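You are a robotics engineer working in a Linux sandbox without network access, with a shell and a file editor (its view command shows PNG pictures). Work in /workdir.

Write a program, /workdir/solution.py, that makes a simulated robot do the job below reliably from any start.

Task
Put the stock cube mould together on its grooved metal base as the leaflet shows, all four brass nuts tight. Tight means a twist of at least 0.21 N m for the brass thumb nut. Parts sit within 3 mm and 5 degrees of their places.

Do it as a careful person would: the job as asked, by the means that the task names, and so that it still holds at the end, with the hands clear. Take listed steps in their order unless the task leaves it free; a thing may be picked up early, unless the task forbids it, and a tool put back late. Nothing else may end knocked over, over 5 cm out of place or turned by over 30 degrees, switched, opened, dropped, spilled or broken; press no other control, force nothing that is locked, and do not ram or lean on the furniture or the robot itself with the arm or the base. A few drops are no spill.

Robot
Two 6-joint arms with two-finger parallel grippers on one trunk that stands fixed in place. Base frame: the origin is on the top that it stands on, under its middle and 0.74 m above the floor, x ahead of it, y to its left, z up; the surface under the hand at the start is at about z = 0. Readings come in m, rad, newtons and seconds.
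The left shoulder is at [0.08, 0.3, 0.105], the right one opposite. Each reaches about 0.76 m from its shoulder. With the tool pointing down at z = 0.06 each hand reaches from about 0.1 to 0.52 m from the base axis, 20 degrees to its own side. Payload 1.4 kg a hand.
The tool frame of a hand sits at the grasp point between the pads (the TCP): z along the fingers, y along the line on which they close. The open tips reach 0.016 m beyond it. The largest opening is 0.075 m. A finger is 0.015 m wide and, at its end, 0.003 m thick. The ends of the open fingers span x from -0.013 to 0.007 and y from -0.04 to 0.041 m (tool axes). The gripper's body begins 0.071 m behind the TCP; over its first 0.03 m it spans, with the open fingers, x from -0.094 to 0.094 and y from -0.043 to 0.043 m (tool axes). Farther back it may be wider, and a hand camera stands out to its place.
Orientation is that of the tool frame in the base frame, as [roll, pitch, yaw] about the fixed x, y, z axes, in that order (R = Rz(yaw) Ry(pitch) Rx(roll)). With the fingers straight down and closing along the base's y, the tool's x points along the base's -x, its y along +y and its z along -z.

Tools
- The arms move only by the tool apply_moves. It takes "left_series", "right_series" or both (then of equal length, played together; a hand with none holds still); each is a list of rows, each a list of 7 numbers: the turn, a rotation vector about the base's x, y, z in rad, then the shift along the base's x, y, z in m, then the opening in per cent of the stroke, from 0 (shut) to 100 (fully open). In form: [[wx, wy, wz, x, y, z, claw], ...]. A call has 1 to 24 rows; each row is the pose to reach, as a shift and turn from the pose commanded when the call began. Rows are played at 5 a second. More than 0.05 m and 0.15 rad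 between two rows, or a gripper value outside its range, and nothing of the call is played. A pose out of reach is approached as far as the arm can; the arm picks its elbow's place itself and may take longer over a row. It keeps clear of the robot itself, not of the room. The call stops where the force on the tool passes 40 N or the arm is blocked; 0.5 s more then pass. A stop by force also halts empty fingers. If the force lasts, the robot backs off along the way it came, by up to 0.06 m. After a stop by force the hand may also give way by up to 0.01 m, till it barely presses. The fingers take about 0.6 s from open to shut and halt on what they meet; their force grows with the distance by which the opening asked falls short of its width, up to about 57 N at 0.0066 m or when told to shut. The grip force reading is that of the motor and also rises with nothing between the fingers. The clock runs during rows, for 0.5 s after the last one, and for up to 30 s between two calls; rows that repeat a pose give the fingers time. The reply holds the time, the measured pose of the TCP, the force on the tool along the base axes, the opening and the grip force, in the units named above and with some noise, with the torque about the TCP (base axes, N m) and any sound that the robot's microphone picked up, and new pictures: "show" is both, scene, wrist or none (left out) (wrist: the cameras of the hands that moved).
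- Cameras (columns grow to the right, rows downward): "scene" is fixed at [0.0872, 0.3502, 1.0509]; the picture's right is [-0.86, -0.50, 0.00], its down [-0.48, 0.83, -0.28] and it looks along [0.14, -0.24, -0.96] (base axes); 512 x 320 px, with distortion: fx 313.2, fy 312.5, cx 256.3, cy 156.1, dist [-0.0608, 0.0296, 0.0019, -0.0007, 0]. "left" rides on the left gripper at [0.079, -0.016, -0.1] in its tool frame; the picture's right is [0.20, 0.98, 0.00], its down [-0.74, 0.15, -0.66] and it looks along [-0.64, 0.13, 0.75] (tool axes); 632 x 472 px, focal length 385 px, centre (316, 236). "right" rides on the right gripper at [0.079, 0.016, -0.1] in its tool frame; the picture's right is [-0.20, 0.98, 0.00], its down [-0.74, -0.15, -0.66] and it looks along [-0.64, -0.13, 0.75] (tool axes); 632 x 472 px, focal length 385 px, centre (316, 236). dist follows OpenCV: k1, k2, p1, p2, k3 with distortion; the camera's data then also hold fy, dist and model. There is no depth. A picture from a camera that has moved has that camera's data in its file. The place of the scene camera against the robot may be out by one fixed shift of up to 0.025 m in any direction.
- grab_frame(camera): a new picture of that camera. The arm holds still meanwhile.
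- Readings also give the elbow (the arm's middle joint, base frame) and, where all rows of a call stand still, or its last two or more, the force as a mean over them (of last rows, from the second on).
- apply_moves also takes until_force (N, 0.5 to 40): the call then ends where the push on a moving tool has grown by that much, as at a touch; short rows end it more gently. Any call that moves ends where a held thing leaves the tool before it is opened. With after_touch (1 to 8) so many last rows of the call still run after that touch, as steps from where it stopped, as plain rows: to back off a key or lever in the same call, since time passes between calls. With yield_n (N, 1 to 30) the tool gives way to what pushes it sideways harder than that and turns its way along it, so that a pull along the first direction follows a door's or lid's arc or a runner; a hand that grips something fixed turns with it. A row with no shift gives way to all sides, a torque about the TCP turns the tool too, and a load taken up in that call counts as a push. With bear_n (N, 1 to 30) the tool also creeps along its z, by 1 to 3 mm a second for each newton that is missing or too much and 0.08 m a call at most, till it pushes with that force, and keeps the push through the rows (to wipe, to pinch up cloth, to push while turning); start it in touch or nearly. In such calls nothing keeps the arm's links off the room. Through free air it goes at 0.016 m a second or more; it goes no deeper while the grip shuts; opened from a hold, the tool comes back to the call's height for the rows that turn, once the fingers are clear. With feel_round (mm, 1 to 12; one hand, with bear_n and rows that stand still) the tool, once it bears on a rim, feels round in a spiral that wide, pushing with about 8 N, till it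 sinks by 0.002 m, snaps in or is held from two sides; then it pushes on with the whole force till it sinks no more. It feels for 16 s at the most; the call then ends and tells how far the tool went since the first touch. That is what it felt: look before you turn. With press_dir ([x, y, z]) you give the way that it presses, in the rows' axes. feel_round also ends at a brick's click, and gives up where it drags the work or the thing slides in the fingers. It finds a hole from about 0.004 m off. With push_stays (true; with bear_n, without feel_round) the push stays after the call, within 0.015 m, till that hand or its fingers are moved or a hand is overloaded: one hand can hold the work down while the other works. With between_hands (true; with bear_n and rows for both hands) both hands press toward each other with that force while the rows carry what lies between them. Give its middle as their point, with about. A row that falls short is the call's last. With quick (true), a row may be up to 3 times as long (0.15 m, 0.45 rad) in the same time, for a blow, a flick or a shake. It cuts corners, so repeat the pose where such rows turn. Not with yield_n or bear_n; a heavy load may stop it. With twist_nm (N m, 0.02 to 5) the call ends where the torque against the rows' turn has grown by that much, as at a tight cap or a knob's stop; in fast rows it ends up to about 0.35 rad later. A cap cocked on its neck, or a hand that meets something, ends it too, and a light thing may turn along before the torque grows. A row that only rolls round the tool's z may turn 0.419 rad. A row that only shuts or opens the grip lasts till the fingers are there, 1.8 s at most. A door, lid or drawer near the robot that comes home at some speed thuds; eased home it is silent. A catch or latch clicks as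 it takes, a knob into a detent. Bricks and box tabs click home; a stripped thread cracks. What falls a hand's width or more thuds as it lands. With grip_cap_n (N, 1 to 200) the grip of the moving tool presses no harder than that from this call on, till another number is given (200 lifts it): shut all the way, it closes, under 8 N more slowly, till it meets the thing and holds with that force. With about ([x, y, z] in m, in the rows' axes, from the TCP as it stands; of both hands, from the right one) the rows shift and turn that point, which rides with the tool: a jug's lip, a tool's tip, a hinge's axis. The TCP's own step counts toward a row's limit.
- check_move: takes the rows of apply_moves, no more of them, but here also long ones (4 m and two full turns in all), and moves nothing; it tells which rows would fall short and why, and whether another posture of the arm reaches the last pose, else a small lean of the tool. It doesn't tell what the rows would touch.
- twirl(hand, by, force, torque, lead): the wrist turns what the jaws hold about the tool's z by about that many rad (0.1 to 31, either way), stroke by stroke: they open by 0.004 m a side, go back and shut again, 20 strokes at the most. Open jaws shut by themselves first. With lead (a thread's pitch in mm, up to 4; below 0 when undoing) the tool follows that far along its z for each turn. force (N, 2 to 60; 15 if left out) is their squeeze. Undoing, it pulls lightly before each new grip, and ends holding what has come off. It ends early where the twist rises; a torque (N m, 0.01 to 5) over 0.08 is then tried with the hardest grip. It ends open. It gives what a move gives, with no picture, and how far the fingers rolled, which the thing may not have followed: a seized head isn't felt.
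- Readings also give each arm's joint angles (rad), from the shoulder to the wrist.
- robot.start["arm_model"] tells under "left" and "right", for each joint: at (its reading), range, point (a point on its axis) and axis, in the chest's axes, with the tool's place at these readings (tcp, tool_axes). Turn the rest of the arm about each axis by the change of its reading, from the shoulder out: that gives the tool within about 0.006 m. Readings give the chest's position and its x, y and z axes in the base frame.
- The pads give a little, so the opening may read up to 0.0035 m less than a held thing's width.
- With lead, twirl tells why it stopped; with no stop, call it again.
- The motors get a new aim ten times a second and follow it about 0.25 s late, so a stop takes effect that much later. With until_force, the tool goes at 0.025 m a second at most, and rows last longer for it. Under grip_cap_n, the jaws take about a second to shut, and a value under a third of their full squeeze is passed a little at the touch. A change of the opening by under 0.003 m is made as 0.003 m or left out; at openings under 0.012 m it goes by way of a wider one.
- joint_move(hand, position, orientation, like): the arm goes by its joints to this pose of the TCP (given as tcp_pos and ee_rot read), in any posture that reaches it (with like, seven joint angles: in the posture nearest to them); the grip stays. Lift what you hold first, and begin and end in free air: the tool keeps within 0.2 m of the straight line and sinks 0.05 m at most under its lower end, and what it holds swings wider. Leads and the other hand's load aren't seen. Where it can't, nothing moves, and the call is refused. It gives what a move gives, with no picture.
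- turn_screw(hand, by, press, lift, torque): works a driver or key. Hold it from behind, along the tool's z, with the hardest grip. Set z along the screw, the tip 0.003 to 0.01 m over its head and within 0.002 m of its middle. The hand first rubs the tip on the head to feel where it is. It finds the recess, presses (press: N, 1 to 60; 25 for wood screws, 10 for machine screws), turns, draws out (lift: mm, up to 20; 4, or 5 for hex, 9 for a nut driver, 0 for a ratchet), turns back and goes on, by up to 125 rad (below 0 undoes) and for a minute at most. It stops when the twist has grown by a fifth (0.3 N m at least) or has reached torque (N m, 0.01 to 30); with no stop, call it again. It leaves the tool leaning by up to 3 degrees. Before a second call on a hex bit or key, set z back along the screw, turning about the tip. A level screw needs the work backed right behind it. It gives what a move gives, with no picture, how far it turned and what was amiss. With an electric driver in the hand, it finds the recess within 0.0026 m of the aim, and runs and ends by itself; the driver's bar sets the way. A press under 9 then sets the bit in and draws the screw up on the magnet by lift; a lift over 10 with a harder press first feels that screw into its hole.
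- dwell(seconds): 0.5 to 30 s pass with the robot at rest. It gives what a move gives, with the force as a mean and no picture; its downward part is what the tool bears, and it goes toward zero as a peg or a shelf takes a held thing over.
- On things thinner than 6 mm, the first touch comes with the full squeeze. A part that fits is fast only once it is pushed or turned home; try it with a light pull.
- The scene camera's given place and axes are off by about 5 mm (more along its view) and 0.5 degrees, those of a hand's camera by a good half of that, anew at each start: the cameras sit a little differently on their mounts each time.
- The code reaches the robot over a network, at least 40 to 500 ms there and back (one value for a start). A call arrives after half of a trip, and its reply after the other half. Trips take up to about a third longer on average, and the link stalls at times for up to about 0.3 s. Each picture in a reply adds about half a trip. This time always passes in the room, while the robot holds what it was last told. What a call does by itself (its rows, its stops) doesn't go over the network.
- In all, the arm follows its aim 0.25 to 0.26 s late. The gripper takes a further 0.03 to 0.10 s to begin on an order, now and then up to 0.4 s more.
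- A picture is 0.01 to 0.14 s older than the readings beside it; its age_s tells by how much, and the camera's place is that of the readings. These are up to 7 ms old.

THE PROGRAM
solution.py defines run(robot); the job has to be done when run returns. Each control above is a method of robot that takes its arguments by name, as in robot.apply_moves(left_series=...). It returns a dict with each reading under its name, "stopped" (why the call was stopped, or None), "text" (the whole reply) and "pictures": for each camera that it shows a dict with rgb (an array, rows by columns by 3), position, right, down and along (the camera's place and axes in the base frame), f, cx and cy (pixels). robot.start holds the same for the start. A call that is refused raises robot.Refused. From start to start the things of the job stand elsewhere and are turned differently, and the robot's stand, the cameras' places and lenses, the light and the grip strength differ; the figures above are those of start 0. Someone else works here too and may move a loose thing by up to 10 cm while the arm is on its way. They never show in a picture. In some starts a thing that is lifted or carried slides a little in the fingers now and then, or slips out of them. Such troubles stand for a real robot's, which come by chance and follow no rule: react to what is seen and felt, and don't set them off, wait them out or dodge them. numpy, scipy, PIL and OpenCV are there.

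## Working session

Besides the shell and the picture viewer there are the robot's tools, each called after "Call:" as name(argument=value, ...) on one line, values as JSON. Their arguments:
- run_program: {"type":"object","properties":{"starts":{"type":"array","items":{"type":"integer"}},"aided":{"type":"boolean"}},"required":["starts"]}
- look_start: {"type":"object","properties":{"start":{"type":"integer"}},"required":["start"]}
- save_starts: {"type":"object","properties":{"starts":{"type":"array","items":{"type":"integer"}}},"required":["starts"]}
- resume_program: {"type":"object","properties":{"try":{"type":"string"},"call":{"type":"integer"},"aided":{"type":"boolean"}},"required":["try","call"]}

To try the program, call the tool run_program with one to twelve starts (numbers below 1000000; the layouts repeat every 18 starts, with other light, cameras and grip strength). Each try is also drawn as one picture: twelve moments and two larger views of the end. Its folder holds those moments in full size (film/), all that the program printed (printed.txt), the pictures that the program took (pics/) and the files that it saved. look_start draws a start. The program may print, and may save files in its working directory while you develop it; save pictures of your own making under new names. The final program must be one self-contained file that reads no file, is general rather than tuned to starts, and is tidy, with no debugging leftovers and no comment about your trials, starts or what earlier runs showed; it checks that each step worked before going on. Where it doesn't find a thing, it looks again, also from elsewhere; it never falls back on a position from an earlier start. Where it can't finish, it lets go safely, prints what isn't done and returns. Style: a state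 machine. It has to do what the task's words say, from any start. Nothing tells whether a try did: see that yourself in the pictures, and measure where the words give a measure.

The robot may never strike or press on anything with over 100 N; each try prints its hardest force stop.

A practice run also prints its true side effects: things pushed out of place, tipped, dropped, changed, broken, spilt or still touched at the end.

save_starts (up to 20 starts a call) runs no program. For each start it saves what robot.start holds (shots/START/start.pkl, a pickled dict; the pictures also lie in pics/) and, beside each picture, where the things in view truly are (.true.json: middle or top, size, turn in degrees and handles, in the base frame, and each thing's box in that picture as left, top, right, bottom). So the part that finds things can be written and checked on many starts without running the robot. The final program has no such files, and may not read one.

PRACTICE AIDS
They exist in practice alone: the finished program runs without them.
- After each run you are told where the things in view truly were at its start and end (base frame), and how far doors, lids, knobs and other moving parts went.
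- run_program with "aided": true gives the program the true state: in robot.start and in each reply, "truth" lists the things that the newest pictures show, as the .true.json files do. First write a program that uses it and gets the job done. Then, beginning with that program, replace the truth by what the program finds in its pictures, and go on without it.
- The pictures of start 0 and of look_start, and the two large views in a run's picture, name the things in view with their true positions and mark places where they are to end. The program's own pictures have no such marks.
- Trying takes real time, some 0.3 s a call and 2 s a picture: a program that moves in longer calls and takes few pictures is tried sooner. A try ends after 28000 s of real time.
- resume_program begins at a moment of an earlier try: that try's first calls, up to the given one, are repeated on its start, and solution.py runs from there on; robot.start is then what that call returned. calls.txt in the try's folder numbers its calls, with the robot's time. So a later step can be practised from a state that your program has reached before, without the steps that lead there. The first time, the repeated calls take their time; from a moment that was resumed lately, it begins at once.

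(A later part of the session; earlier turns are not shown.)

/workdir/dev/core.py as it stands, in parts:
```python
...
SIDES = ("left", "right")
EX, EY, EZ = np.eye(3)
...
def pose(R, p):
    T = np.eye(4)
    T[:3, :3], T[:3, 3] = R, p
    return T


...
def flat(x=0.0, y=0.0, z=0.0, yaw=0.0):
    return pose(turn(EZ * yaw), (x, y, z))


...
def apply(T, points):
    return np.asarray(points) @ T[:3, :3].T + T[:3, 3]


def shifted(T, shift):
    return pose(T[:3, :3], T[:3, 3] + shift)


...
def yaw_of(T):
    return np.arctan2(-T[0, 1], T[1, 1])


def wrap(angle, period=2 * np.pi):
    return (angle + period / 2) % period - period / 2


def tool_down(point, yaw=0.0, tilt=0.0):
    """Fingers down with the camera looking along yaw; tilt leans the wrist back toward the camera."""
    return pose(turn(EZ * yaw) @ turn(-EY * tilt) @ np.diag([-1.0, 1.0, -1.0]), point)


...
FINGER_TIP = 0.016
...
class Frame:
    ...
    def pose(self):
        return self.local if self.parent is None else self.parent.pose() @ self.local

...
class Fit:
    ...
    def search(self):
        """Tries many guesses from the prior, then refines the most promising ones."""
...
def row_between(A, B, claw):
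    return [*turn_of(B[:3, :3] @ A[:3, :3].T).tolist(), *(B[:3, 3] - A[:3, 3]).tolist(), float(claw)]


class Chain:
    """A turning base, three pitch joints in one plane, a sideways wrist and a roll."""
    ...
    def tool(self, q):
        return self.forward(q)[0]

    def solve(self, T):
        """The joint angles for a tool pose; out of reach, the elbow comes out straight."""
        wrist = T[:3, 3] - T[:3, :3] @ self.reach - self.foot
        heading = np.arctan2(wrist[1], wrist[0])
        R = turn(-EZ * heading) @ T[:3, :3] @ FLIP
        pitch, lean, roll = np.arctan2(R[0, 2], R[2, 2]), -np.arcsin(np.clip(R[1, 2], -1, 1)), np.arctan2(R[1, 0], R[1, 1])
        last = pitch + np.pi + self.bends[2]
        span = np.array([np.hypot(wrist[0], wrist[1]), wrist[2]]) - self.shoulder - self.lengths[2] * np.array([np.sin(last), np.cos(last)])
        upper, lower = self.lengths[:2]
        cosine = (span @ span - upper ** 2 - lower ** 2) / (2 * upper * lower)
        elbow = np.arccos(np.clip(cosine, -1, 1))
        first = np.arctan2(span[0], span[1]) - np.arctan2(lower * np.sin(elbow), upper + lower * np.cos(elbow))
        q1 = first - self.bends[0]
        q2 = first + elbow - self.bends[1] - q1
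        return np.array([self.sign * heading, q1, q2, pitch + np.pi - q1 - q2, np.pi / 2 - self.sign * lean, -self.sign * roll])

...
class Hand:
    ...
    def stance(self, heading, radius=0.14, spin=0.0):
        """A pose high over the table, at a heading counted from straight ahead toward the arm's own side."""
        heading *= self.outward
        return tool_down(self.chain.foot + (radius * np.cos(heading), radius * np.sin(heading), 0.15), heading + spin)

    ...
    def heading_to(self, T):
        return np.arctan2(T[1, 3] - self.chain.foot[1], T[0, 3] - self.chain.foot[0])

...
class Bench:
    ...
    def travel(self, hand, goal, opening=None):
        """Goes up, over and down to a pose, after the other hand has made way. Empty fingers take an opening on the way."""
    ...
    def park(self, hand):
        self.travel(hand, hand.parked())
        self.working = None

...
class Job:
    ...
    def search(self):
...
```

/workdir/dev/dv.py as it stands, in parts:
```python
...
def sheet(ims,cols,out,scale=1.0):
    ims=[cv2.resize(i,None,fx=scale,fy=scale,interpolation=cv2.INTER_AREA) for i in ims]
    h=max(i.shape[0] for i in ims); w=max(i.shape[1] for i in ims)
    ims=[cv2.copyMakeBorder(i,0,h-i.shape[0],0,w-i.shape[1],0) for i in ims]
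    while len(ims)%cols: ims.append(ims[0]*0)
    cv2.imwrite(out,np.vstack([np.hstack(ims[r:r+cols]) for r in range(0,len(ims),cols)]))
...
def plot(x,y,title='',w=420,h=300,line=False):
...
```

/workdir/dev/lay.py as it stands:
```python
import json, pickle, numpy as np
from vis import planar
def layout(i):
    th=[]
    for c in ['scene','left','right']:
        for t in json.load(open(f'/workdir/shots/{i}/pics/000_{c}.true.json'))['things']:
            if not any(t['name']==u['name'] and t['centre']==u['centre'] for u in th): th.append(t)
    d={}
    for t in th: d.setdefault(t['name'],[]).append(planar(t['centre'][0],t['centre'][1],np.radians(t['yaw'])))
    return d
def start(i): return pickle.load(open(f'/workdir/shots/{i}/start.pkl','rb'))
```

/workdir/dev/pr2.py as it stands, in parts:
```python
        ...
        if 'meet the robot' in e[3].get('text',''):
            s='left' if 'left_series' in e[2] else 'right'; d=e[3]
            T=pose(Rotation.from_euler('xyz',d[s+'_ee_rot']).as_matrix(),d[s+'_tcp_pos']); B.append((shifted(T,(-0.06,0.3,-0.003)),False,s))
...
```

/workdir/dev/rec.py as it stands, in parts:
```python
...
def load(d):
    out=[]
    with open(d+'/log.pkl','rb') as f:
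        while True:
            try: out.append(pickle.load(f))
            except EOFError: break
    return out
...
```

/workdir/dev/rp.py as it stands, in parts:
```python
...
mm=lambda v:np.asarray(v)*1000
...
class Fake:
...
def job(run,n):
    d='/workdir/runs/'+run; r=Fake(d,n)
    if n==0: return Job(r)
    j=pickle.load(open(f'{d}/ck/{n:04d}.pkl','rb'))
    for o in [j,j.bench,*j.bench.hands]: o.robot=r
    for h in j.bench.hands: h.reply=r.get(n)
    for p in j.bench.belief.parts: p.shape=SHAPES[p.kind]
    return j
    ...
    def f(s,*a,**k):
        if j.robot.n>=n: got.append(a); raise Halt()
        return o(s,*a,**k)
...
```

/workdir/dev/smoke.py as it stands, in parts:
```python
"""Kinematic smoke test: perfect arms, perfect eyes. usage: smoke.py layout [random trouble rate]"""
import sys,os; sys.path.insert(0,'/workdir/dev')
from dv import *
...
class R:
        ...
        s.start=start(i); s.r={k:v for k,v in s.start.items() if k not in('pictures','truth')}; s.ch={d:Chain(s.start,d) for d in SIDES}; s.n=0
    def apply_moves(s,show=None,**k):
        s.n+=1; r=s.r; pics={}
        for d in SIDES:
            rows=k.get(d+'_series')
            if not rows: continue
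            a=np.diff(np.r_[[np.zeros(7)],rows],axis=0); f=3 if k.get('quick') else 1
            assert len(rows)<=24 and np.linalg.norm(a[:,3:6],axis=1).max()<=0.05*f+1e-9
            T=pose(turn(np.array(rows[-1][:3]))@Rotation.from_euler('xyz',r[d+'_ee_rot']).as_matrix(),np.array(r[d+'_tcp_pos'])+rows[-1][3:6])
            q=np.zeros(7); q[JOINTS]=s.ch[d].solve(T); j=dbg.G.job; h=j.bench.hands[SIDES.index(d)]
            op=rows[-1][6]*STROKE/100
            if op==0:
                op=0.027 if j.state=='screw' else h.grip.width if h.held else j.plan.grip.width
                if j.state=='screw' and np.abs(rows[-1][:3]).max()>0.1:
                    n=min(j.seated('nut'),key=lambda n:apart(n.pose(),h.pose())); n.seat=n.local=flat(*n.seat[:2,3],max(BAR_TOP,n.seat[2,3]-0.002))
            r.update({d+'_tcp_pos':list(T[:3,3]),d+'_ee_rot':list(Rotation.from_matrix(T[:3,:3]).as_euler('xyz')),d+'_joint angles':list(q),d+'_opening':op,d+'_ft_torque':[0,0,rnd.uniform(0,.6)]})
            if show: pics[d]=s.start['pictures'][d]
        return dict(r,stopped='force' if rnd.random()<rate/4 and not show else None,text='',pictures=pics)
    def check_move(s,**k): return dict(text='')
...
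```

Call:
run_program(starts=[26,13,22,16], aided=true)

```text
start 26: the program ran to its end; ended at 1494 s after 745 calls; force stops 0; side effects: none; picture: runs/022_start26/film.png
truly, at the start (base frame, m): mould base middle [0.307, 0.084, 0.039], turned -87.0 degrees; long slat middle [0.155, 0.33, 0.025], turned -78.0 degrees; long slat middle [0.185, 0.336, 0.025], turned -78.0 degrees; long slat middle [0.214, 0.342, 0.025], turned -78.0 degrees; long slat middle [0.243, 0.348, 0.025], turned -78.0 degrees; cross slat middle [0.4, 0.402, 0.021], turned 11.0 degrees; cross slat middle [0.406, 0.371, 0.021], turned 11.0 degrees; cross slat middle [0.412, 0.34, 0.021], turned 11.0 degrees; cross slat middle [0.418, 0.309, 0.021], turned 11.0 degrees; cross slat middle [0.424, 0.277, 0.021], turned 11.0 degrees; cross slat middle [0.43, 0.246, 0.021], turned 11.0 degrees; mould lid middle [0.403, -0.185, 0.018], turned -90.0 degrees; clamp bar middle [0.303, -0.174, 0.006], turned -90.0 degrees; clamp bar middle [0.168, -0.162, 0.006], turned -9.0 degrees; brass thumb nut middle [0.239, -0.076, 0.008], turned -1.0 degrees; brass thumb nut middle [0.129, -0.245, 0.008], turned -67.0 degrees
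truly, at the end (base frame, m): mould base middle [0.307, 0.084, 0.039], turned -88.0 degrees; mould lid middle [0.308, 0.083, 0.059], turned -87.0 degrees; clamp bar middle [0.31, 0.023, 0.06], turned -178.0 degrees; clamp bar middle [0.304, 0.144, 0.06], turned 2.0 degrees; brass thumb nut middle [0.129, -0.245, 0.008], turned -67.0 degrees; brass thumb nut middle [0.39, 0.027, 0.081], turned 158.0 degrees; brass thumb nut middle [0.23, 0.021, 0.081], turned -51.0 degrees; handle post middle [0.143, -0.64, 0.056], turned -90.0 degrees; thumb knob middle [0.083, -0.64, 0.023], turned -90.0 degrees; peg board middle [0.113, -0.64, 0.015], turned -90.0 degrees; pepper shaker middle [0.146, -0.722, 0.038], turned -90.0 degrees; sesame oil cruet middle [0.073, -0.722, 0.044], turned -90.0 degrees; slat holder middle [0.198, 0.338, 0.008], turned -78.0 degrees; rice vinegar cruet middle [0.146, -0.795, 0.044], turned -90.0 degrees; salt shaker middle [0.073, -0.795, 0.038], turned -90.0 degrees; cruet stand middle [0.268, -0.76, 0.063], turned -90.0 degrees
search: a nut is still missing
pick: left arm: row 2 (row 2: the arm would meet the robot's body; short by 0.032 m and 0.035 rad)
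pick: left arm: row 5 (row 5: the arm would meet the other arm; short by 0.002 m and 0.157 rad)
pick: right arm: row 7 (row 7: the arm would meet the robot's body; short by 0.009 m and 0.0 rad)
pick: left arm: row 2 (row 2: the arm would meet the robot's body; short by 0.024 m and 0.017 rad)
pick: right arm: row 1 (row 1: the arm would meet the robot's body; short by 0.011 m and 0.0 rad)
pick: right arm: row 13 (row 13: the arm would meet the robot's body; short by 0.013 m and 0.0 rad)
pick: right arm: row 16 (row 16: the arm would meet the robot's body; short by 0.006 m and 0.0 rad)
pick: right arm: row 18 (row 18: the arm would meet the robot's body; short by 0.025 m and 0.0 rad)
pick: left arm: row 15 (row 15: the arm would meet the other arm; short by 0.017 m and 0.035 rad)
pick: right arm: row 11 (row 11: the arm would meet the robot's body; short by 0.006 m and 0.0 rad)
Not done: 1 x nut not in place, 4 x nut not tight

start 13: the program ran to its end; ended at 1764 s after 1030 calls; force stops 0; side effects: none; picture: runs/022_start13/film.png
truly, at the start (base frame, m): mould base middle [0.226, 0.073, 0.039], turned -4.0 degrees; long slat middle [0.183, 0.331, 0.025], turned -74.0 degrees; long slat middle [0.212, 0.339, 0.025], turned -74.0 degrees; long slat middle [0.24, 0.347, 0.025], turned -74.0 degrees; long slat middle [0.269, 0.355, 0.025], turned -74.0 degrees; cross slat middle [0.404, 0.383, 0.021], turned 3.0 degrees; cross slat middle [0.406, 0.351, 0.021], turned 3.0 degrees; cross slat middle [0.407, 0.319, 0.021], turned 3.0 degrees; cross slat middle [0.409, 0.287, 0.021], turned 3.0 degrees; cross slat middle [0.41, 0.256, 0.021], turned 3.0 degrees; cross slat middle [0.412, 0.224, 0.021], turned 3.0 degrees; mould lid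 middle [0.401, -0.191, 0.018], turned -91.0 degrees; clamp bar middle [0.289, -0.193, 0.006], turned -92.0 degrees; clamp bar middle [0.204, -0.14, 0.006], turned -86.0 degrees; brass thumb nut middle [0.021, -0.178, 0.008], turned 179.0 degrees; brass thumb nut middle [0.454, -0.033, 0.008], turned 136.0 degrees
truly, at the end (base frame, m): mould base middle [0.226, 0.073, 0.039], turned -4.0 degrees; mould lid middle [0.225, 0.074, 0.059], turned -4.0 degrees; clamp bar middle [0.167, 0.077, 0.06], turned -94.0 degrees; clamp bar middle [0.286, 0.07, 0.06], turned -93.0 degrees; brass thumb nut middle [0.171, 0.157, 0.074], turned 82.0 degrees; brass thumb nut middle [0.281, -0.01, 0.074], turned 46.0 degrees; brass thumb nut middle [0.291, 0.149, 0.074], turned 27.0 degrees; brass thumb nut middle [0.161, -0.003, 0.074], turned -5.0 degrees; handle post middle [0.143, -0.64, 0.056], turned -90.0 degrees; thumb knob middle [0.083, -0.64, 0.023], turned -90.0 degrees; peg board middle [0.113, -0.64, 0.015], turned -90.0 degrees; sesame oil cruet middle [0.073, -0.722, 0.044], turned -90.0 degrees; pepper shaker middle [0.146, -0.722, 0.038], turned -90.0 degrees; slat holder middle [0.225, 0.343, 0.008], turned -74.0 degrees; salt shaker middle [0.073, -0.795, 0.038], turned -90.0 degrees; rice vinegar cruet middle [0.146, -0.795, 0.044], turned -90.0 degrees
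pick: left arm: row 1 (row 1: the arm would meet the robot's body; short by 0.012 m and 0.0 rad)
carry: left arm: row 5 (row 5: the arm would meet the other arm; short by 0.016 m and 0.035 rad)
carry: left arm: row 2 (row 2: the arm would meet the other arm; short by 0.031 m and 0.07 rad)
carry: left arm: row 2 (row 2: the arm would meet the other arm; short by 0.033 m and 0.07 rad)
carry: left arm: row 2 (row 2: the arm would meet the other arm; short by 0.032 m and 0.07 rad)
carry: left arm: row 2 (row 2: the arm would meet the other arm; short by 0.03 m and 0.07 rad)
carry: left arm: row 2 (row 2: the arm would meet the other arm; short by 0.017 m and 0.035 rad)
The mould is together and its four nuts are tight.

start 22: the program ran to its end; ended at 2017 s after 1100 calls; force stops 0; side effects: none; picture: runs/022_start22/film.png
truly, at the start (base frame, m): mould base middle [0.381, -0.075, 0.039], turned -96.0 degrees; long slat middle [0.21, 0.207, 0.025], turned -103.0 degrees; long slat middle [0.239, 0.2, 0.025], turned -103.0 degrees; long slat middle [0.268, 0.194, 0.025], turned -103.0 degrees; long slat middle [0.297, 0.187, 0.025], turned -103.0 degrees; cross slat middle [0.434, 0.276, 0.021], turned 4.0 degrees; cross slat middle [0.436, 0.244, 0.021], turned 4.0 degrees; cross slat middle [0.438, 0.213, 0.021], turned 4.0 degrees; cross slat middle [0.44, 0.181, 0.021], turned 4.0 degrees; cross slat middle [0.442, 0.149, 0.021], turned 4.0 degrees; cross slat middle [0.444, 0.117, 0.021], turned 4.0 degrees; mould lid middle [0.436, -0.331, 0.018], turned -75.0 degrees; clamp bar middle [0.237, -0.338, 0.006], turned -87.0 degrees; clamp bar middle [0.3, -0.368, 0.006], turned -85.0 degrees; brass thumb nut middle [0.168,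 -0.183, 0.008], turned 141.0 degrees; brass thumb nut middle [0.097, -0.433, 0.008], turned 80.0 degrees
truly, at the end (base frame, m): mould base middle [0.382, -0.075, 0.039], turned -96.0 degrees; mould lid middle [0.38, -0.076, 0.058], turned 85.0 degrees; clamp bar middle [0.387, -0.014, 0.06], turned -6.0 degrees; clamp bar middle [0.376, -0.135, 0.06], turned -5.0 degrees; brass thumb nut middle [0.455, -0.142, 0.074], turned 70.0 degrees; brass thumb nut middle [0.308, -0.007, 0.074], turned -18.0 degrees; brass thumb nut middle [0.296, -0.127, 0.074], turned -64.0 degrees; brass thumb nut middle [0.467, -0.023, 0.074], turned -9.0 degrees; handle post middle [0.193, -0.79, 0.056], turned -90.0 degrees; thumb knob middle [0.133, -0.79, 0.023], turned -90.0 degrees; peg board middle [0.163, -0.79, 0.015], turned -90.0 degrees; sesame oil cruet middle [0.123, -0.872, 0.044], turned -90.0 degrees; slat holder middle [0.254, 0.197, 0.008], turned -103.0 degrees; pepper shaker middle [0.196, -0.872, 0.038], turned -90.0 degrees
carry: right arm: stopped in row 4 (right hand): the held thing left the tool; the commanded pose is now the measured one
dropped nut
pick: right arm: row 1 (row 1: the arm would meet the robot's body; short by 0.016 m and 0.0 rad)
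pick: right arm: row 1 (row 1: the arm would meet the robot's body; short by 0.017 m and 0.017 rad)
The mould is together and its four nuts are tight.

start 16: the program ran to its end; ended at 2407 s after 1158 calls; force stops 0; side effects: none; picture: runs/022_start16/film.png
truly, at the start (base frame, m): mould base middle [0.397, -0.079, 0.039], turned -92.0 degrees; long slat middle [0.137, 0.146, 0.025], turned -106.0 degrees; long slat middle [0.166, 0.138, 0.025], turned -106.0 degrees; long slat middle [0.195, 0.13, 0.025], turned -106.0 degrees; long slat middle [0.224, 0.122, 0.025], turned -106.0 degrees; cross slat middle [0.489, 0.263, 0.021], turned -17.0 degrees; cross slat middle [0.48, 0.232, 0.021], turned -17.0 degrees; cross slat middle [0.47, 0.202, 0.021], turned -17.0 degrees; cross slat middle [0.46, 0.172, 0.021], turned -17.0 degrees; cross slat middle [0.451, 0.141, 0.021], turned -17.0 degrees; cross slat middle [0.441, 0.111, 0.021], turned -17.0 degrees; mould lid middle [0.451, -0.315, 0.018], turned -90.0 degrees; clamp bar middle [0.322, -0.331, 0.006], turned -66.0 degrees; clamp bar middle [0.276, -0.516, 0.006], turned -7.0 degrees; brass thumb nut middle [0.236, -0.301, 0.008], turned -68.0 degrees; brass thumb nut middle [0.246, -0.135, 0.008], turned -166.0 degrees
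truly, at the end (base frame, m): mould base middle [0.396, -0.08, 0.039], turned -92.0 degrees; mould lid middle [0.395, -0.08, 0.059], turned 88.0 degrees; clamp bar middle [0.398, -0.019, 0.06], turned -2.0 degrees; clamp bar middle [0.394, -0.14, 0.06], turned -2.0 degrees; brass thumb nut middle [0.314, -0.137, 0.074], turned 9.0 degrees; brass thumb nut middle [0.319, -0.017, 0.074], turned 30.0 degrees; brass thumb nut middle [0.474, -0.142, 0.074], turned 118.0 degrees; brass thumb nut middle [0.479, -0.023, 0.074], turned -124.0 degrees; handle post middle [0.193, -0.79, 0.056], turned -90.0 degrees; thumb knob middle [0.133, -0.79, 0.023], turned -90.0 degrees; peg board middle [0.163, -0.79, 0.015], turned -90.0 degrees; sesame oil cruet middle [0.123, -0.872, 0.044], turned -90.0 degrees; pepper shaker middle [0.196, -0.872, 0.038], turned -90.0 degrees; slat holder middle [0.178, 0.135, 0.008], turned -105.0 degrees
fit: the cross slat doesn't go home
inspect: the cross slat isn't home
pick: the fingers didn't close on the cross slat as they should
The mould is together and its four nuts are tight.
```

```bash
cd /workdir; ls runs; grep -n "PLAN\|SETBACK\|STATE search" runs/022_start26/dbg.txt | tail -42 | cut -d: -f2- | sed 's/  */ /g; s/array//g; s/the arm would meet//' | cut -c1-130
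```

```text
002_start1
019_start0
019_start1
019_start2
019_start3
019_start4
019_start5
020_start10
020_start11
020_start12
020_start2
020_start4
020_start5
020_start6
020_start7
020_start8
020_start9
022_start13
022_start16
022_start22
022_start26
[43] PLAN (0.3, 'left', 'long slat#10', 'tilt', 0.0, ([ 0., 0., 20.]), 'seat', ([ 0., -45., 12.])) 0.9s
[68] PLAN (0.35, 'left', 'long slat#11', 'tilt', 0.0, ([ 0., 0., 20.]), 'seat', ([ 0., -15., 12.])) 0.8s
[112] PLAN (0.58, 'left', 'long slat#12', 'tilt', 0.0, ([ 0., 0., 20.]), 'seat', ([ 0., 15., 12.])) 2.1s
[137] PLAN (1.28, 'left', 'long slat#13', 'tilt', 0.0, ([30., 0., 20.]), 'seat', ([ 0., 45., 12.])) 1.8s
[158] PLAN (0.76, 'left', 'cross slat#18', 'tilt', 0.0, ([-2., 0., 19.]), 'seat', ([-75., 0., 20.])) 0.9s
[196] PLAN (0.75, 'left', 'cross slat#17', 'tilt', 0.0, ([-2., 0., 19.]), 'seat', ([-45., 0., 20.])) 0.7s
[235] PLAN (0.74, 'left', 'cross slat#19', 'tilt', 0.0, ([-2., 0., 19.]), 'seat', ([-15., 0., 20.])) 1.1s
[268] PLAN (0.73, 'left', 'cross slat#16', 'tilt', 0.0, ([-2., 0., 19.]), 'seat', ([15., 0., 20.])) 0.4s
[301] PLAN (0.73, 'left', 'cross slat#15', 'tilt', 0.0, ([-2., 0., 19.]), 'seat', ([45., 0., 20.])) 0.2s
[329] PLAN (0.73, 'left', 'cross slat#14', 'tilt', 0.0, ([-2., 0., 19.]), 'seat', ([75., 0., 20.])) 0.3s
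[364] PLAN (0.42, 'right', 'lid#1', 'tilt', 0.2, ([ 0., 0., 16.]), 'seat', ([ 0., 0., 41.])) 0.2s
[410] PLAN (0.62, 'right', 'bar#5', 'tilt', 0.1, ([0., 0., 4.]), 'seat', ([-60., 0., 54.])) 0.9s
[443] PLAN (0.79, 'left', 'bar#4', 'tilt', 0.1, ([0., 0., 4.]), 'seat', ([60., 0., 54.])) 0.6s
[482] PLAN (0.19, 'left', 'nut#6', 'tilt', 0.0, ([0., 0., 5.]), 'seat', ([60., 80., 73.])) 1.2s
[507] PLAN (0.5, 'right', 'nut#7', 'tilt', 0.6, ([0., 0., 5.]), 'seat', ([-60., -80., 73.])) 0.8s
[554] PLAN (1.41, 'right', 'nut#8', 'tilt', -0.4, ([0., 0., 5.]), 'seat', ([-60., 80., 73.])) 4.2s
[576] STATE search 1612s
[626] SETBACK a nut is still missing
[626] STATE search 1708s
[669] PLAN (2.49, 'left', 'nut#9', 'tilt', 0.6, ([0., 0., 5.]), 'seat', ([ 60., -80., 73.])) 5.9s
[674] SETBACK left arm: row 2 (row 2:  the robot's body; short by 0.032 m and 0.035 rad)
[677] PLAN (3.61, 'left', 'nut#9', 'tilt', 0.6, ([0., 0., 5.]), 'seat', ([ 60., -80., 73.])) 0.9s
[678] SETBACK left arm: row 5 (row 5:  the other arm; short by 0.002 m and 0.157 rad)
[681] PLAN (2.52, 'right', 'nut#9', 'tilt', -0.2, ([0., 0., 5.]), 'RELAY', ([200., -90., 0.])) 3.9s
[685] SETBACK right arm: row 7 (row 7:  the robot's body; short by 0.009 m and 0.0 rad)
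[687] PLAN (3.92, 'left', 'nut#9', 'tilt', 0.6, ([0., 0., 5.]), 'seat', ([ 60., -80., 73.])) 0.8s
[693] SETBACK left arm: row 2 (row 2:  the robot's body; short by 0.024 m and 0.017 rad)
[696] PLAN (3.03, 'right', 'nut#9', 'tilt', -0.2, ([0., 0., 5.]), 'RELAY', ([200., -90., 0.])) 3.5s
[703] SETBACK right arm: row 1 (row 1:  the robot's body; short by 0.011 m and 0.0 rad)
[707] PLAN (3.48, 'right', 'nut#9', 'tilt', -0.2, ([0., 0., 5.]), 'RELAY', ([200., -90., 0.])) 4.7s
[708] SETBACK right arm: row 13 (row 13:  the robot's body; short by 0.013 m and 0.0 rad)
[717] PLAN (4.3, 'right', 'nut#9', 'tilt', -0.2, ([0., 0., 5.]), 'RELAY', ([200., -90., 0.])) 5.8s
[718] SETBACK right arm: row 16 (row 16:  the robot's body; short by 0.006 m and 0.0 rad)
[724] PLAN (4.28, 'right', 'nut#9', 'tilt', 0.0, ([0., 0., 5.]), 'RELAY', ([200., -90., 0.])) 5.5s
[725] SETBACK right arm: row 18 (row 18:  the robot's body; short by 0.025 m and 0.0 rad)
[731] PLAN (4.64, 'left', 'nut#9', 'tilt', 0.6, ([0., 0., 5.]), 'seat', ([ 60., -80., 73.])) 5.6s
[735] SETBACK left arm: row 15 (row 15:  the other arm; short by 0.017 m and 0.035 rad)
[738] PLAN (4.75, 'right', 'nut#9', 'tilt', -0.4, ([0., 0., 5.]), 'RELAY', ([230., -90., 0.])) 5.1s
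[742] SETBACK right arm: row 11 (row 11:  the robot's body; short by 0.006 m and 0.0 rad)
```

```bash
cd /workdir; cat > dev/meet.py <<'E'
import sys; sys.path.insert(0,'/workdir/dev')
from rp import *
import glob,re
for d in sorted(glob.glob('/workdir/runs/'+sys.argv[1])):
    L=rec.load(d); st=L[0][3]
    feet=[Chain(st,s).foot for s in SIDES]
    for n,name,kw,r,dt in L:
        k=[k for k in r if 'out of reach' in k]
        if name=='apply_moves' and k:
            s='left' if 'left_series' in kw else 'right'
            T=pose(Rotation.from_euler('xyz',r[s+'_ee_rot']).as_matrix(),r[s+'_tcp_pos'])
            lee=min(np.linalg.norm(apply(T,(-0.037,0,-0.082))-(f[0]-0.019,f[1],0.009)) for f in feet)-0.178
            print(d[-7:],n,s[0],mm(T[:3,3]).round(),'z',T[:3,2].round(2)*10,'x',T[:3,0].round(2)*10,'lee %.0f'%(1000*lee),re.sub('the arm would meet the|short by','',r[k[0]])[:60],len(kw[s+'_series']))
E
python3 dev/meet.py '022*' | sed 's/  */ /g'; python3 - <<'E'
import sys; sys.path.insert(0,'/workdir/dev')
import rec
L=rec.load('/workdir/runs/022_start26')
for e in L:
    if e[1]=='check_move' and e[0] in (668,669,681,738): print(e[0],e[3]['text'][:900],'\n')
E
```

```text
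start13 497 l [ 95. -187. 76.] z [ -0.2 -0.6 -10. ] x [-9.6 -2.9 0.3] lee 37 row 1 (row 1: robot's body; 0.012 m and 0.0 rad) 3
start13 539 l [ 74. -185. 139.] z [-0.2 -1.6 -9.9] x [ 9.8 -2.2 0.1] lee 73 row 5 (row 5: other arm; 0.016 m and 0.035 rad) 24
start13 542 l [ 74. -185. 139.] z [-0.2 -1.6 -9.9] x [ 9.8 -2.2 0.1] lee 73 row 2 (row 2: other arm; 0.031 m and 0.07 rad) 24
start13 545 l [ 74. -185. 139.] z [-0.2 -1.6 -9.9] x [ 9.8 -2.2 0.1] lee 73 row 2 (row 2: other arm; 0.033 m and 0.07 rad) 24
start13 548 l [ 74. -185. 139.] z [-0.2 -1.6 -9.9] x [ 9.8 -2.2 0.1] lee 73 row 2 (row 2: other arm; 0.032 m and 0.07 rad) 24
start13 551 l [ 74. -185. 139.] z [-0.2 -1.6 -9.9] x [ 9.8 -2.2 0.1] lee 73 row 2 (row 2: other arm; 0.03 m and 0.07 rad) 24
start13 554 l [ 88. -184. 139.] z [-0.2 -1.6 -9.9] x [ 9.8 -1.9 0.1] lee 73 row 2 (row 2: other arm; 0.017 m and 0.035 rad) 24
start22 522 r [ 167. -177. 38.] z [ 0.2 0.1 -10. ] x [-6.5 -7.6 -0.3] lee 60 row 1 (row 1: robot's body; 0.016 m and 0.0 rad) 2
start22 561 r [ 168. -177. 38.] z [ 0.3 0.2 -10. ] x [-6.4 -7.6 -0.3] lee 61 row 1 (row 1: robot's body; 0.017 m and 0.017 rad) 2
start26 674 l [ 126. -250. 74.] z [-3.7 -4.6 -8.1] x [ 5.4 6. -5.9] lee 14 row 2 (row 2: robot's body; 0.032 m and 0.035 rad) 3
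start26 678 l [ 122. -245. 139.] z [-2.3 -5.6 -8. ] x [ 3.5 7.2 -6. ] lee 68 row 5 (row 5: other arm; 0.002 m and 0.157 rad) 8
start26 685 r [ 133. -228. 86.] z [-1.3 -0.8 -9.9] x [-7.5 -6.4 1.5] lee 47 row 7 (row 7: robot's body; 0.009 m and 0.0 rad) 8
start26 693 l [ 127. -249. 65.] z [-3.7 -4.5 -8.1] x [ 5.3 6.1 -5.8] lee 7 row 2 (row 2: robot's body; 0.024 m and 0.017 rad) 3
start26 703 r [ 127. -240. 30.] z [-1.6 -0.2 -9.9] x [-9.5 -2.5 1.7] lee 2 row 1 (row 1: robot's body; 0.011 m and 0.0 rad) 2
start26 708 r [ 133. -226. 88.] z [-0.7 -1.4 -9.9] x [-4. -9. 1.5] lee 47 row 13 (row 13: robot's body; 0.013 m and 0.0 rad) 14
start26 718 r [ 132. -237. 84.] z [-1.6 0.6 -9.9] x [-9.7 1.9 1.7] lee 33 row 16 (row 16: robot's body; 0.006 m and 0.0 rad) 17
start26 725 r [ 141. -222. 97.] z [ 0.2 0.5 -10. ] x [-4. -9.2 -0.5] lee 54 row 18 (row 18: robot's body; 0.025 m and 0.0 rad) 19
start26 735 l [ 138. -244. 143.] z [-1.4 -5.9 -8. ] x [ 1.6 7.8 -6. ] lee 78 row 15 (row 15: other arm; 0.017 m and 0.035 rad) 18
start26 742 r [ 129. -228. 83.] z [-1.4 -3.1 -9.4] x [-3.8 -8.6 3.4] lee 42 row 11 (row 11: robot's body; 0.006 m and 0.0 rad) 12
669 left hand would fall short: row 5, 6 (row 5: joint 4 at its end (1 is at the shoulder); short by 0.222 m and 4.206 rad; no clear posture reaches the last pose from here) 

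681 right hand would fall short: row 1, 2, 3, 4, 5, 6 (row 1: the arm would meet the other arm; short by 0.096 m and 0.419 rad; no clear posture reaches the last pose from here) 

738 right hand would fall short: row 1, 2, 3, 4, 5, 6 (row 1: the arm would meet the other arm; short by 0.09 m and 0.401 rad; no clear posture reaches the last pose from here) 
```

View /workdir/runs/022_start26/film.png

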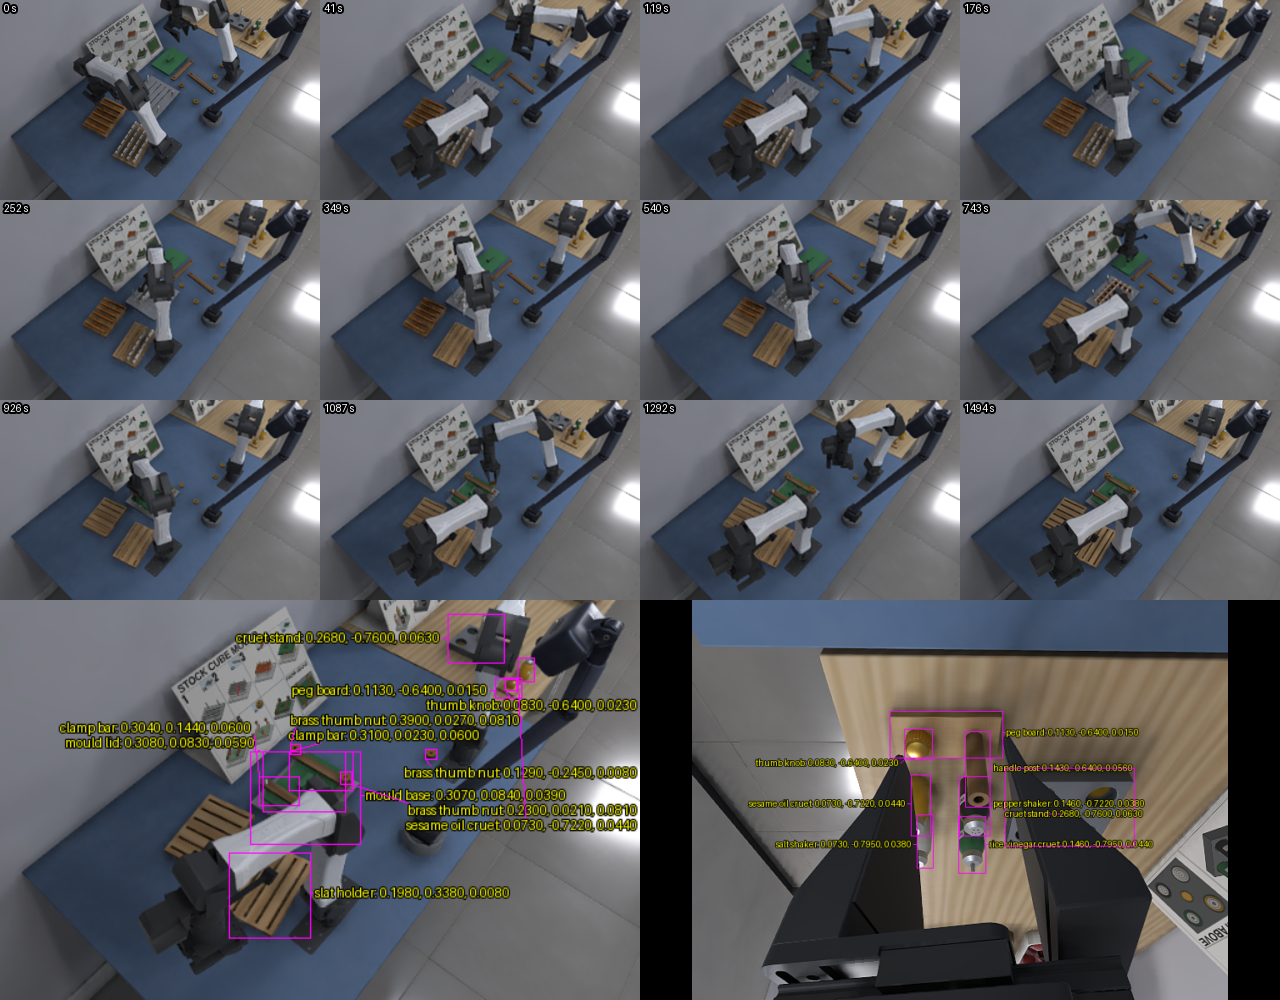

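```bash
cd /workdir; python3 - <<'E'
import sys; sys.path.insert(0,'/workdir/dev')
from rp import *
from lay import start
np.set_printoptions(precision=3)
s=start(0); c=Chain(s,'right'); print(c.foot,c.shoulder,c.lengths,c.bends,c.range.T,c.reach,c.sign); print(list(s.keys())); print(s['arm_model'].keys())
L=rec.load('/workdir/runs/022_start22')
for n in (520,521,522,559,560,561): 
    e=L[n]; print(n,np.array(e[2]['right_series']),e[3]['right_joint angles'],e[3]['right_tcp_pos'])
E
```

```text
[ 0.06 -0.3   0.  ] [0.02  0.105] [0.264 0.252 0.074] [-0.   -0.24  0.  ] [[-2.583 -1.536  0.035 -1.536  0.035 -2.059]
 [ 3.019  2.059  3.054  1.536  3.107  2.059]] [ 0.044 -0.     0.166] 1.0
['stopped', 'text', 'clock', 'left_tcp_pos', 'left_ee_rot', 'left_force', 'left_ft_torque', 'left_opening', 'left_grasp_force', 'left_joint angles', 'left_elbow', 'right_tcp_pos', 'right_ee_rot', 'right_force', 'right_ft_torque', 'right_opening', 'right_grasp_force', 'right_joint angles', 'right_elbow', 'chest position', 'chest axes', 'pictures', 'arm_model']
dict_keys(['left', 'right'])
520 [[ 0.001  0.001  0.003 -0.001  0.    -0.021 56.   ]
 [-0.001  0.001  0.004 -0.002 -0.    -0.042 56.   ]
 [-0.001  0.001  0.004 -0.002 -0.    -0.042 56.   ]] [0.862, -0.222, 0.0, 2.356, 0.977, 1.58, -0.003] [0.1681, -0.1758, 0.0411]
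521 [[ 0.  0.  0.  0.  0.  0. 56.]] [0.862, -0.222, 0.0, 2.356, 0.977, 1.58, -0.003] [0.1681, -0.1758, 0.0411]
522 [[-0.     0.     0.004 -0.002 -0.001 -0.02  56.   ]
 [-0.     0.     0.004 -0.002 -0.001 -0.02  56.   ]] [0.864, -0.22, 0.0, 2.368, 0.967, 1.58, -0.002] [0.1669, -0.177, 0.0378]
559 [[ 0.002 -0.001  0.007  0.001 -0.001 -0.021 56.   ]
 [ 0.003 -0.002  0.006  0.002 -0.001 -0.043 56.   ]
 [ 0.003 -0.002  0.006  0.002 -0.001 -0.043 56.   ]] [0.862, -0.223, 0.0, 2.36, 0.976, 1.58, -0.007] [0.1679, -0.1767, 0.0405]
560 [[ 0.  0.  0.  0.  0.  0. 56.]] [0.864, -0.223, 0.0, 2.36, 0.976, 1.58, -0.007] [0.1678, -0.1767, 0.0406]
561 [[ 0.002 -0.001 -0.016 -0.001 -0.001 -0.019 56.   ]
 [ 0.002 -0.001 -0.016 -0.001 -0.001 -0.019 56.   ]] [0.862, -0.222, 0.0, 2.367, 0.967, 1.58, -0.007] [0.1676, -0.177, 0.0384]
```

```bash
cd /workdir; rm -rf runs/019_*; cat > dev/probe.py <<'E'
from dv import *
import pickle,re,time
def main(robot):
    b=Bench(robot); L,R=b.hands; rnd=np.random.default_rng(1); out=[]; t0=time.time()
    b.park(L)
    def probes(h,centre,n,arc,tag):
        here=h.chain.tool(h.q+h.slack)
        for _ in range(n):
            a=rnd.uniform(*arc); u=np.array([np.cos(a),np.sin(a),0]); vertical=rnd.random()<0.35
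            z=rnd.choice([0.005,0.02,rnd.uniform(0,0.14)]); r=rnd.uniform(0.06,0.17)
            p0,p1=(centre+r*u+EZ*0.16,centre+r*u) if vertical else (centre+0.27*u+EZ*z,centre+0.04*u+EZ*z)
            yaw=h.heading_to(flat(*p1))+np.clip(rnd.normal()*0.9,-1.8,1.8); tilt=rnd.uniform(-0.7,0.5) if tag=='own' else rnd.uniform(0,0.65)
            A,B=(tool_down(p,yaw,tilt)@flat(z=-FINGER_TIP) for p in (p0,p1)); O=shifted(A,centre+0.27*u+EZ*0.15-p0)
            t=robot.check_move(**{h.side+'_series':[row_between(here,T,56.) for T in (O,A,B)]})['text']
            out.append((tag,h.side,A,B,t))
        pickle.dump(out,open('probes.pkl','wb')); print(tag,time.time()-t0)
    b.travel(R,R.stance(-0.3,0.27)); probes(R,R.chain.foot,1000,(-1.7,2.1),'own')
    b.travel(L,tool_down((0.25,-0.05,0.15),-1.0)); probes(L,R.chain.foot,350,(0.3,2.0),'other'); probes(L,np.zeros(3),100,(-0.8,1.4),'pole')
E
cat > solution.py <<'E'
import sys; sys.path.insert(0,'/workdir/dev')
import probe
def run(robot): probe.main(robot)
E
```

```text
(no output)
```

Call:
run_program(starts=[8], aided=true)

```text
start 8: the program ran to its end; ended at 546 s after 1456 calls; force stops 0; side effects: none; picture: runs/023_start8/film.png
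truly, at the start (base frame, m): mould base middle [0.307, 0.084, 0.039], turned -87.0 degrees; long slat middle [0.155, 0.33, 0.025], turned -78.0 degrees; long slat middle [0.185, 0.336, 0.025], turned -78.0 degrees; long slat middle [0.214, 0.342, 0.025], turned -78.0 degrees; long slat middle [0.243, 0.348, 0.025], turned -78.0 degrees; cross slat middle [0.4, 0.402, 0.021], turned 11.0 degrees; cross slat middle [0.406, 0.371, 0.021], turned 11.0 degrees; cross slat middle [0.412, 0.34, 0.021], turned 11.0 degrees; cross slat middle [0.418, 0.309, 0.021], turned 11.0 degrees; cross slat middle [0.424, 0.277, 0.021], turned 11.0 degrees; cross slat middle [0.43, 0.246, 0.021], turned 11.0 degrees; mould lid middle [0.403, -0.185, 0.018], turned -90.0 degrees; clamp bar middle [0.303, -0.174, 0.006], turned -90.0 degrees; clamp bar middle [0.168, -0.162, 0.006], turned -9.0 degrees; brass thumb nut middle [0.239, -0.076, 0.008], turned -1.0 degrees; brass thumb nut middle [0.129, -0.245, 0.008], turned -67.0 degrees
truly, at the end (base frame, m): mould base middle [0.307, 0.084, 0.039], turned -87.0 degrees; long slat middle [0.155, 0.33, 0.025], turned -78.0 degrees; long slat middle [0.185, 0.336, 0.025], turned -78.0 degrees; long slat middle [0.214, 0.342, 0.025], turned -78.0 degrees; long slat middle [0.243, 0.348, 0.025], turned -78.0 degrees; cross slat middle [0.4, 0.402, 0.021], turned 11.0 degrees; cross slat middle [0.406, 0.371, 0.021], turned 11.0 degrees; cross slat middle [0.412, 0.34, 0.021], turned 11.0 degrees; cross slat middle [0.418, 0.309, 0.021], turned 11.0 degrees; cross slat middle [0.424, 0.277, 0.021], turned 11.0 degrees; cross slat middle [0.43, 0.246, 0.021], turned 11.0 degrees; mould lid middle [0.403, -0.185, 0.018], turned -90.0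 degrees; clamp bar middle [0.303, -0.174, 0.006], turned -90.0 degrees; clamp bar middle [0.168, -0.162, 0.006], turned -9.0 degrees; brass thumb nut middle [0.239, -0.076, 0.008], turned -1.0 degrees; brass thumb nut middle [0.129, -0.245, 0.008], turned -67.0 degrees
own 282.779372215271
other 387.9770174026489
pole 414.6519079208374
```

```bash
cd /workdir; cat > dev/pb.py <<'E'
import sys; sys.path.insert(0,'/workdir/dev')
from rp import *
import re,collections
P=pickle.load(open('/workdir/runs/023_start8/probes.pkl','rb'))
F=np.array([.06,-.3,0])
D=[]
for tag,side,A,B,t in P:
    m=re.search(r'\(row (\d): (.*?); short by ([\d.]+) m and ([\d.]+)',t)
    if not m: D.append((tag,0,'free',B,A,B)); continue
    d=float(m[3]); u=(A-B)[:3,3]; D.append((tag,int(m[1]),m[2],shifted(B,u/np.linalg.norm(u)*d),A,B))
if __name__=='__main__':
    for k,v in sorted(collections.Counter(d[:3] for d in D).items()): print(k,v)
    ims=[]
    for tag,why in (('own','body'),('other','body'),('other','other arm')):
        S=[d for d in D if d[0]==tag and d[1]==3 and why in d[2]]
        lee=np.array([np.linalg.norm(apply(d[3],(-0.037,0,-0.082))-F-(-0.019,0,0.009))-0.178 for d in S])
        tip=np.array([apply(d[3],(0,0,.016))-F for d in S]); head=np.arctan2(tip[:,1],tip[:,0])
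        yaw=np.array([wrap(yaw_of(d[3])-h) for d,h in zip(S,head)]); tilt=np.array([np.arcsin(-d[3][2,0]) for d in S])
        ims+=[plot(head,lee,f'{tag} {why} heading'),plot(yaw,lee,'yaw'),plot(tilt,lee,'tilt'),plot(tip[:,2],lee,'z')]
    sheet(ims,4,'/workdir/dev/a.png',0.9)
E
python3 dev/pb.py
```

```text
('other', 0, 'free') 7
('other', 1, 'joint 4 at its end (1 is at the shoulder)') 110
('other', 1, "the arm can't take that pose from this posture") 1
('other', 1, "the arm would meet the robot's body") 66
('other', 2, 'joint 4 at its end (1 is at the shoulder)') 35
('other', 2, "the arm can't take that pose from this posture") 4
('other', 2, 'the arm would meet the other arm') 12
('other', 2, "the arm would meet the robot's body") 38
('other', 3, "the arm can't take that pose from this posture") 1
('other', 3, 'the arm would meet the other arm') 25
('other', 3, "the arm would meet the robot's body") 51
('own', 0, 'free') 9
('own', 1, 'joint 4 at its end (1 is at the shoulder)') 489
('own', 1, 'joint 4, 6 at its end (1 is at the shoulder)') 2
('own', 1, 'joint 6 at its end (1 is at the shoulder)') 3
('own', 1, "the arm would meet the robot's body") 66
('own', 2, 'joint 4 at its end (1 is at the shoulder)') 95
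('own', 2, "the arm would meet the robot's body") 15
('own', 3, 'joint 4 at its end (1 is at the shoulder)') 25
('own', 3, "the arm would meet the robot's body") 296
('pole', 0, 'free') 13
('pole', 1, 'joint 4 at its end (1 is at the shoulder)') 49
('pole', 2, 'joint 4 at its end (1 is at the shoulder)') 1
('pole', 2, "the arm would meet the robot's body") 4
('pole', 3, "the arm would meet the robot's body") 33
```

View /workdir/dev/a.png

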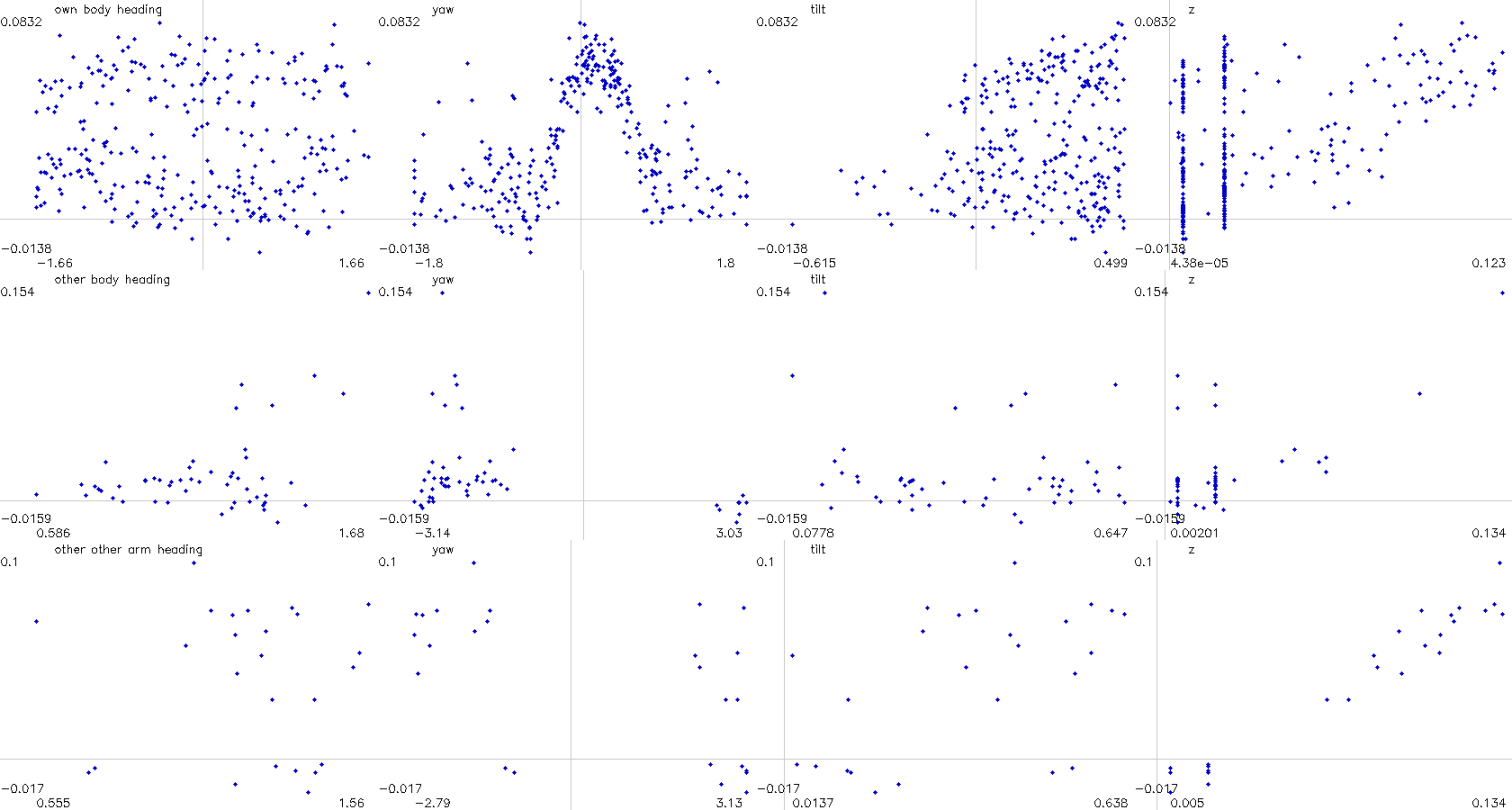

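```bash
cd /workdir; cat > dev/pf.py <<'E'
from pb import *
from scipy.optimize import least_squares
np.set_printoptions(precision=0)
S=[d for d in D if d[0]=='own' and d[1]==3 and 'body' in d[2]]
T=np.array([d[3] for d in S]); print(len(T))
def f(x,K,T=T):
    box=x[:5]; sp=x[5:].reshape(K,4)
    p=np.einsum('nij,kj->nki',T[:,:3,:3],sp[:,:3])+T[:,None,:3,3]-F
    q=np.abs(p-(box[0],box[1],0))-np.abs(box[2:5])
    return (np.linalg.norm(np.maximum(q,0),axis=2)-sp[:,3]).min(1)
rnd=np.random.default_rng(0)
for K in (2,3,4,5,6):
    best=None
    for it in range(25):
        sp=np.array([[.09,.016,-.1,.06],[-.03,0,-.07,.09],[0,.03,0,.04],[0,-.03,0,.04],[-.07,0,-.07,.06],[0,0,-.07,.06]])[:K]+rnd.normal(size=(K,4))*.012
        x0=np.r_[0,0,.03,.03,.04,sp.ravel()]
        r=least_squares(lambda x:np.r_[f(x,K),0.03*(x-x0)],x0,loss='soft_l1',f_scale=.002,max_nfev=60)
        if best is None or r.cost<best.cost: best=r
    e=f(best.x,K); print(K,'box',mm(best.x[:5]),mm(best.x[5:]).reshape(K,4).round().tolist(),'res',mm(np.percentile(e,(1,5,50,95,99))))
E
cd dev; OMP_NUM_THREADS=1 python3 pf.py
```

```text
296
2 box [-9.  0.  0.  0. 93.] [[97.0, 21.0, -98.0, 79.0], [-39.0, 0.0, -55.0, 149.0]] res [-19. -13.  -0.  23.  29.]
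3 box [-11.  -0.   0.   0.  85.] [[97.0, 20.0, -93.0, 83.0], [-7.0, -52.0, -49.0, 95.0], [-4.0, 32.0, -35.0, 112.0]] res [-15. -11.  -0.  21.  29.]
4 box [-5. -0. -0.  3. 87.] [[95.0, 20.0, -100.0, 78.0], [-19.0, 28.0, -35.0, 112.0], [90.0, 18.0, -48.0, 57.0], [-4.0, -55.0, -47.0, 86.0]] res [-10.  -8.  -0.  23.  30.]
5 box [ -6.  12.  76. 109. 161.] [[146.0, 8.0, -45.0, 0.0], [-84.0, -18.0, -38.0, 22.0], [16.0, 84.0, -37.0, 0.0], [13.0, -76.0, -40.0, 0.0], [-79.0, -8.0, -64.0, 25.0]] res [-0. -0. -0. -0.  0.]
6 box [-5. -0.  0.  3. 89.] [[97.0, 20.0, -100.0, 76.0], [-12.0, 40.0, -39.0, 101.0], [83.0, 21.0, -39.0, 55.0], [-1.0, -56.0, -47.0, 83.0], [-70.0, -4.0, -87.0, 78.0], [7.0, -32.0, -77.0, 68.0]] res [-10.  -7.  -0.  23.  30.]
```

```bash
cd /workdir/dev; python3 - <<'E'
from pb import *
S=[d for d in D if d[0]=='own' and d[1]==3 and 'body' in d[2] and abs(d[4][2,3]-d[5][2,3])<.001]
print(sorted(int(round(1000*np.linalg.norm((d[3]-d[5])[:3,3]))) for d in S))
E
```

```text
[26, 33, 37, 40, 43, 44, 47, 48, 49, 53, 53, 56, 56, 58, 60, 60, 60, 62, 62, 62, 64, 65, 65, 66, 68, 68, 68, 69, 69, 69, 70, 71, 72, 72, 72, 73, 74, 74, 75, 75, 75, 76, 76, 77, 79, 79, 79, 80, 80, 81, 81, 82, 82, 82, 83, 83, 83, 84, 84, 84, 84, 85, 85, 85, 86, 86, 86, 86, 87, 88, 88, 88, 89, 89, 89, 89, 90, 90, 90, 91, 91, 91, 91, 92, 92, 92, 92, 92, 92, 92, 92, 92, 93, 93, 93, 93, 93, 93, 93, 93, 94, 94, 94, 94, 94, 94, 94, 95, 95, 96, 96, 96, 96, 96, 96, 96, 98, 98, 98, 98, 99, 99, 99, 99, 99, 101, 101, 101, 101, 102, 102, 102, 103, 104, 104, 104, 105, 106, 106, 106, 106, 108, 108, 108, 109, 110, 110, 110, 110, 110, 111, 111, 111, 111, 112, 114, 114, 114, 115, 115, 115, 115, 116, 116, 117, 117, 117, 118, 118, 118, 119, 119, 119, 119, 120, 120, 121, 121, 122, 122, 123, 123, 124, 124, 124, 126,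 127, 127, 128, 129, 130, 131, 132, 133, 133, 134, 135, 135, 135, 135, 135, 136, 136, 137, 137, 138, 138, 139, 140, 141, 141, 142, 144, 144, 144, 145, 148, 149, 151, 151, 153, 155, 155, 155, 155, 157, 157, 157, 157, 157, 158, 160, 161, 161, 162, 163, 164, 164, 165, 167, 168, 168, 168, 169, 169, 169, 170, 171, 172, 173, 174, 174, 175, 176, 177, 178]
```

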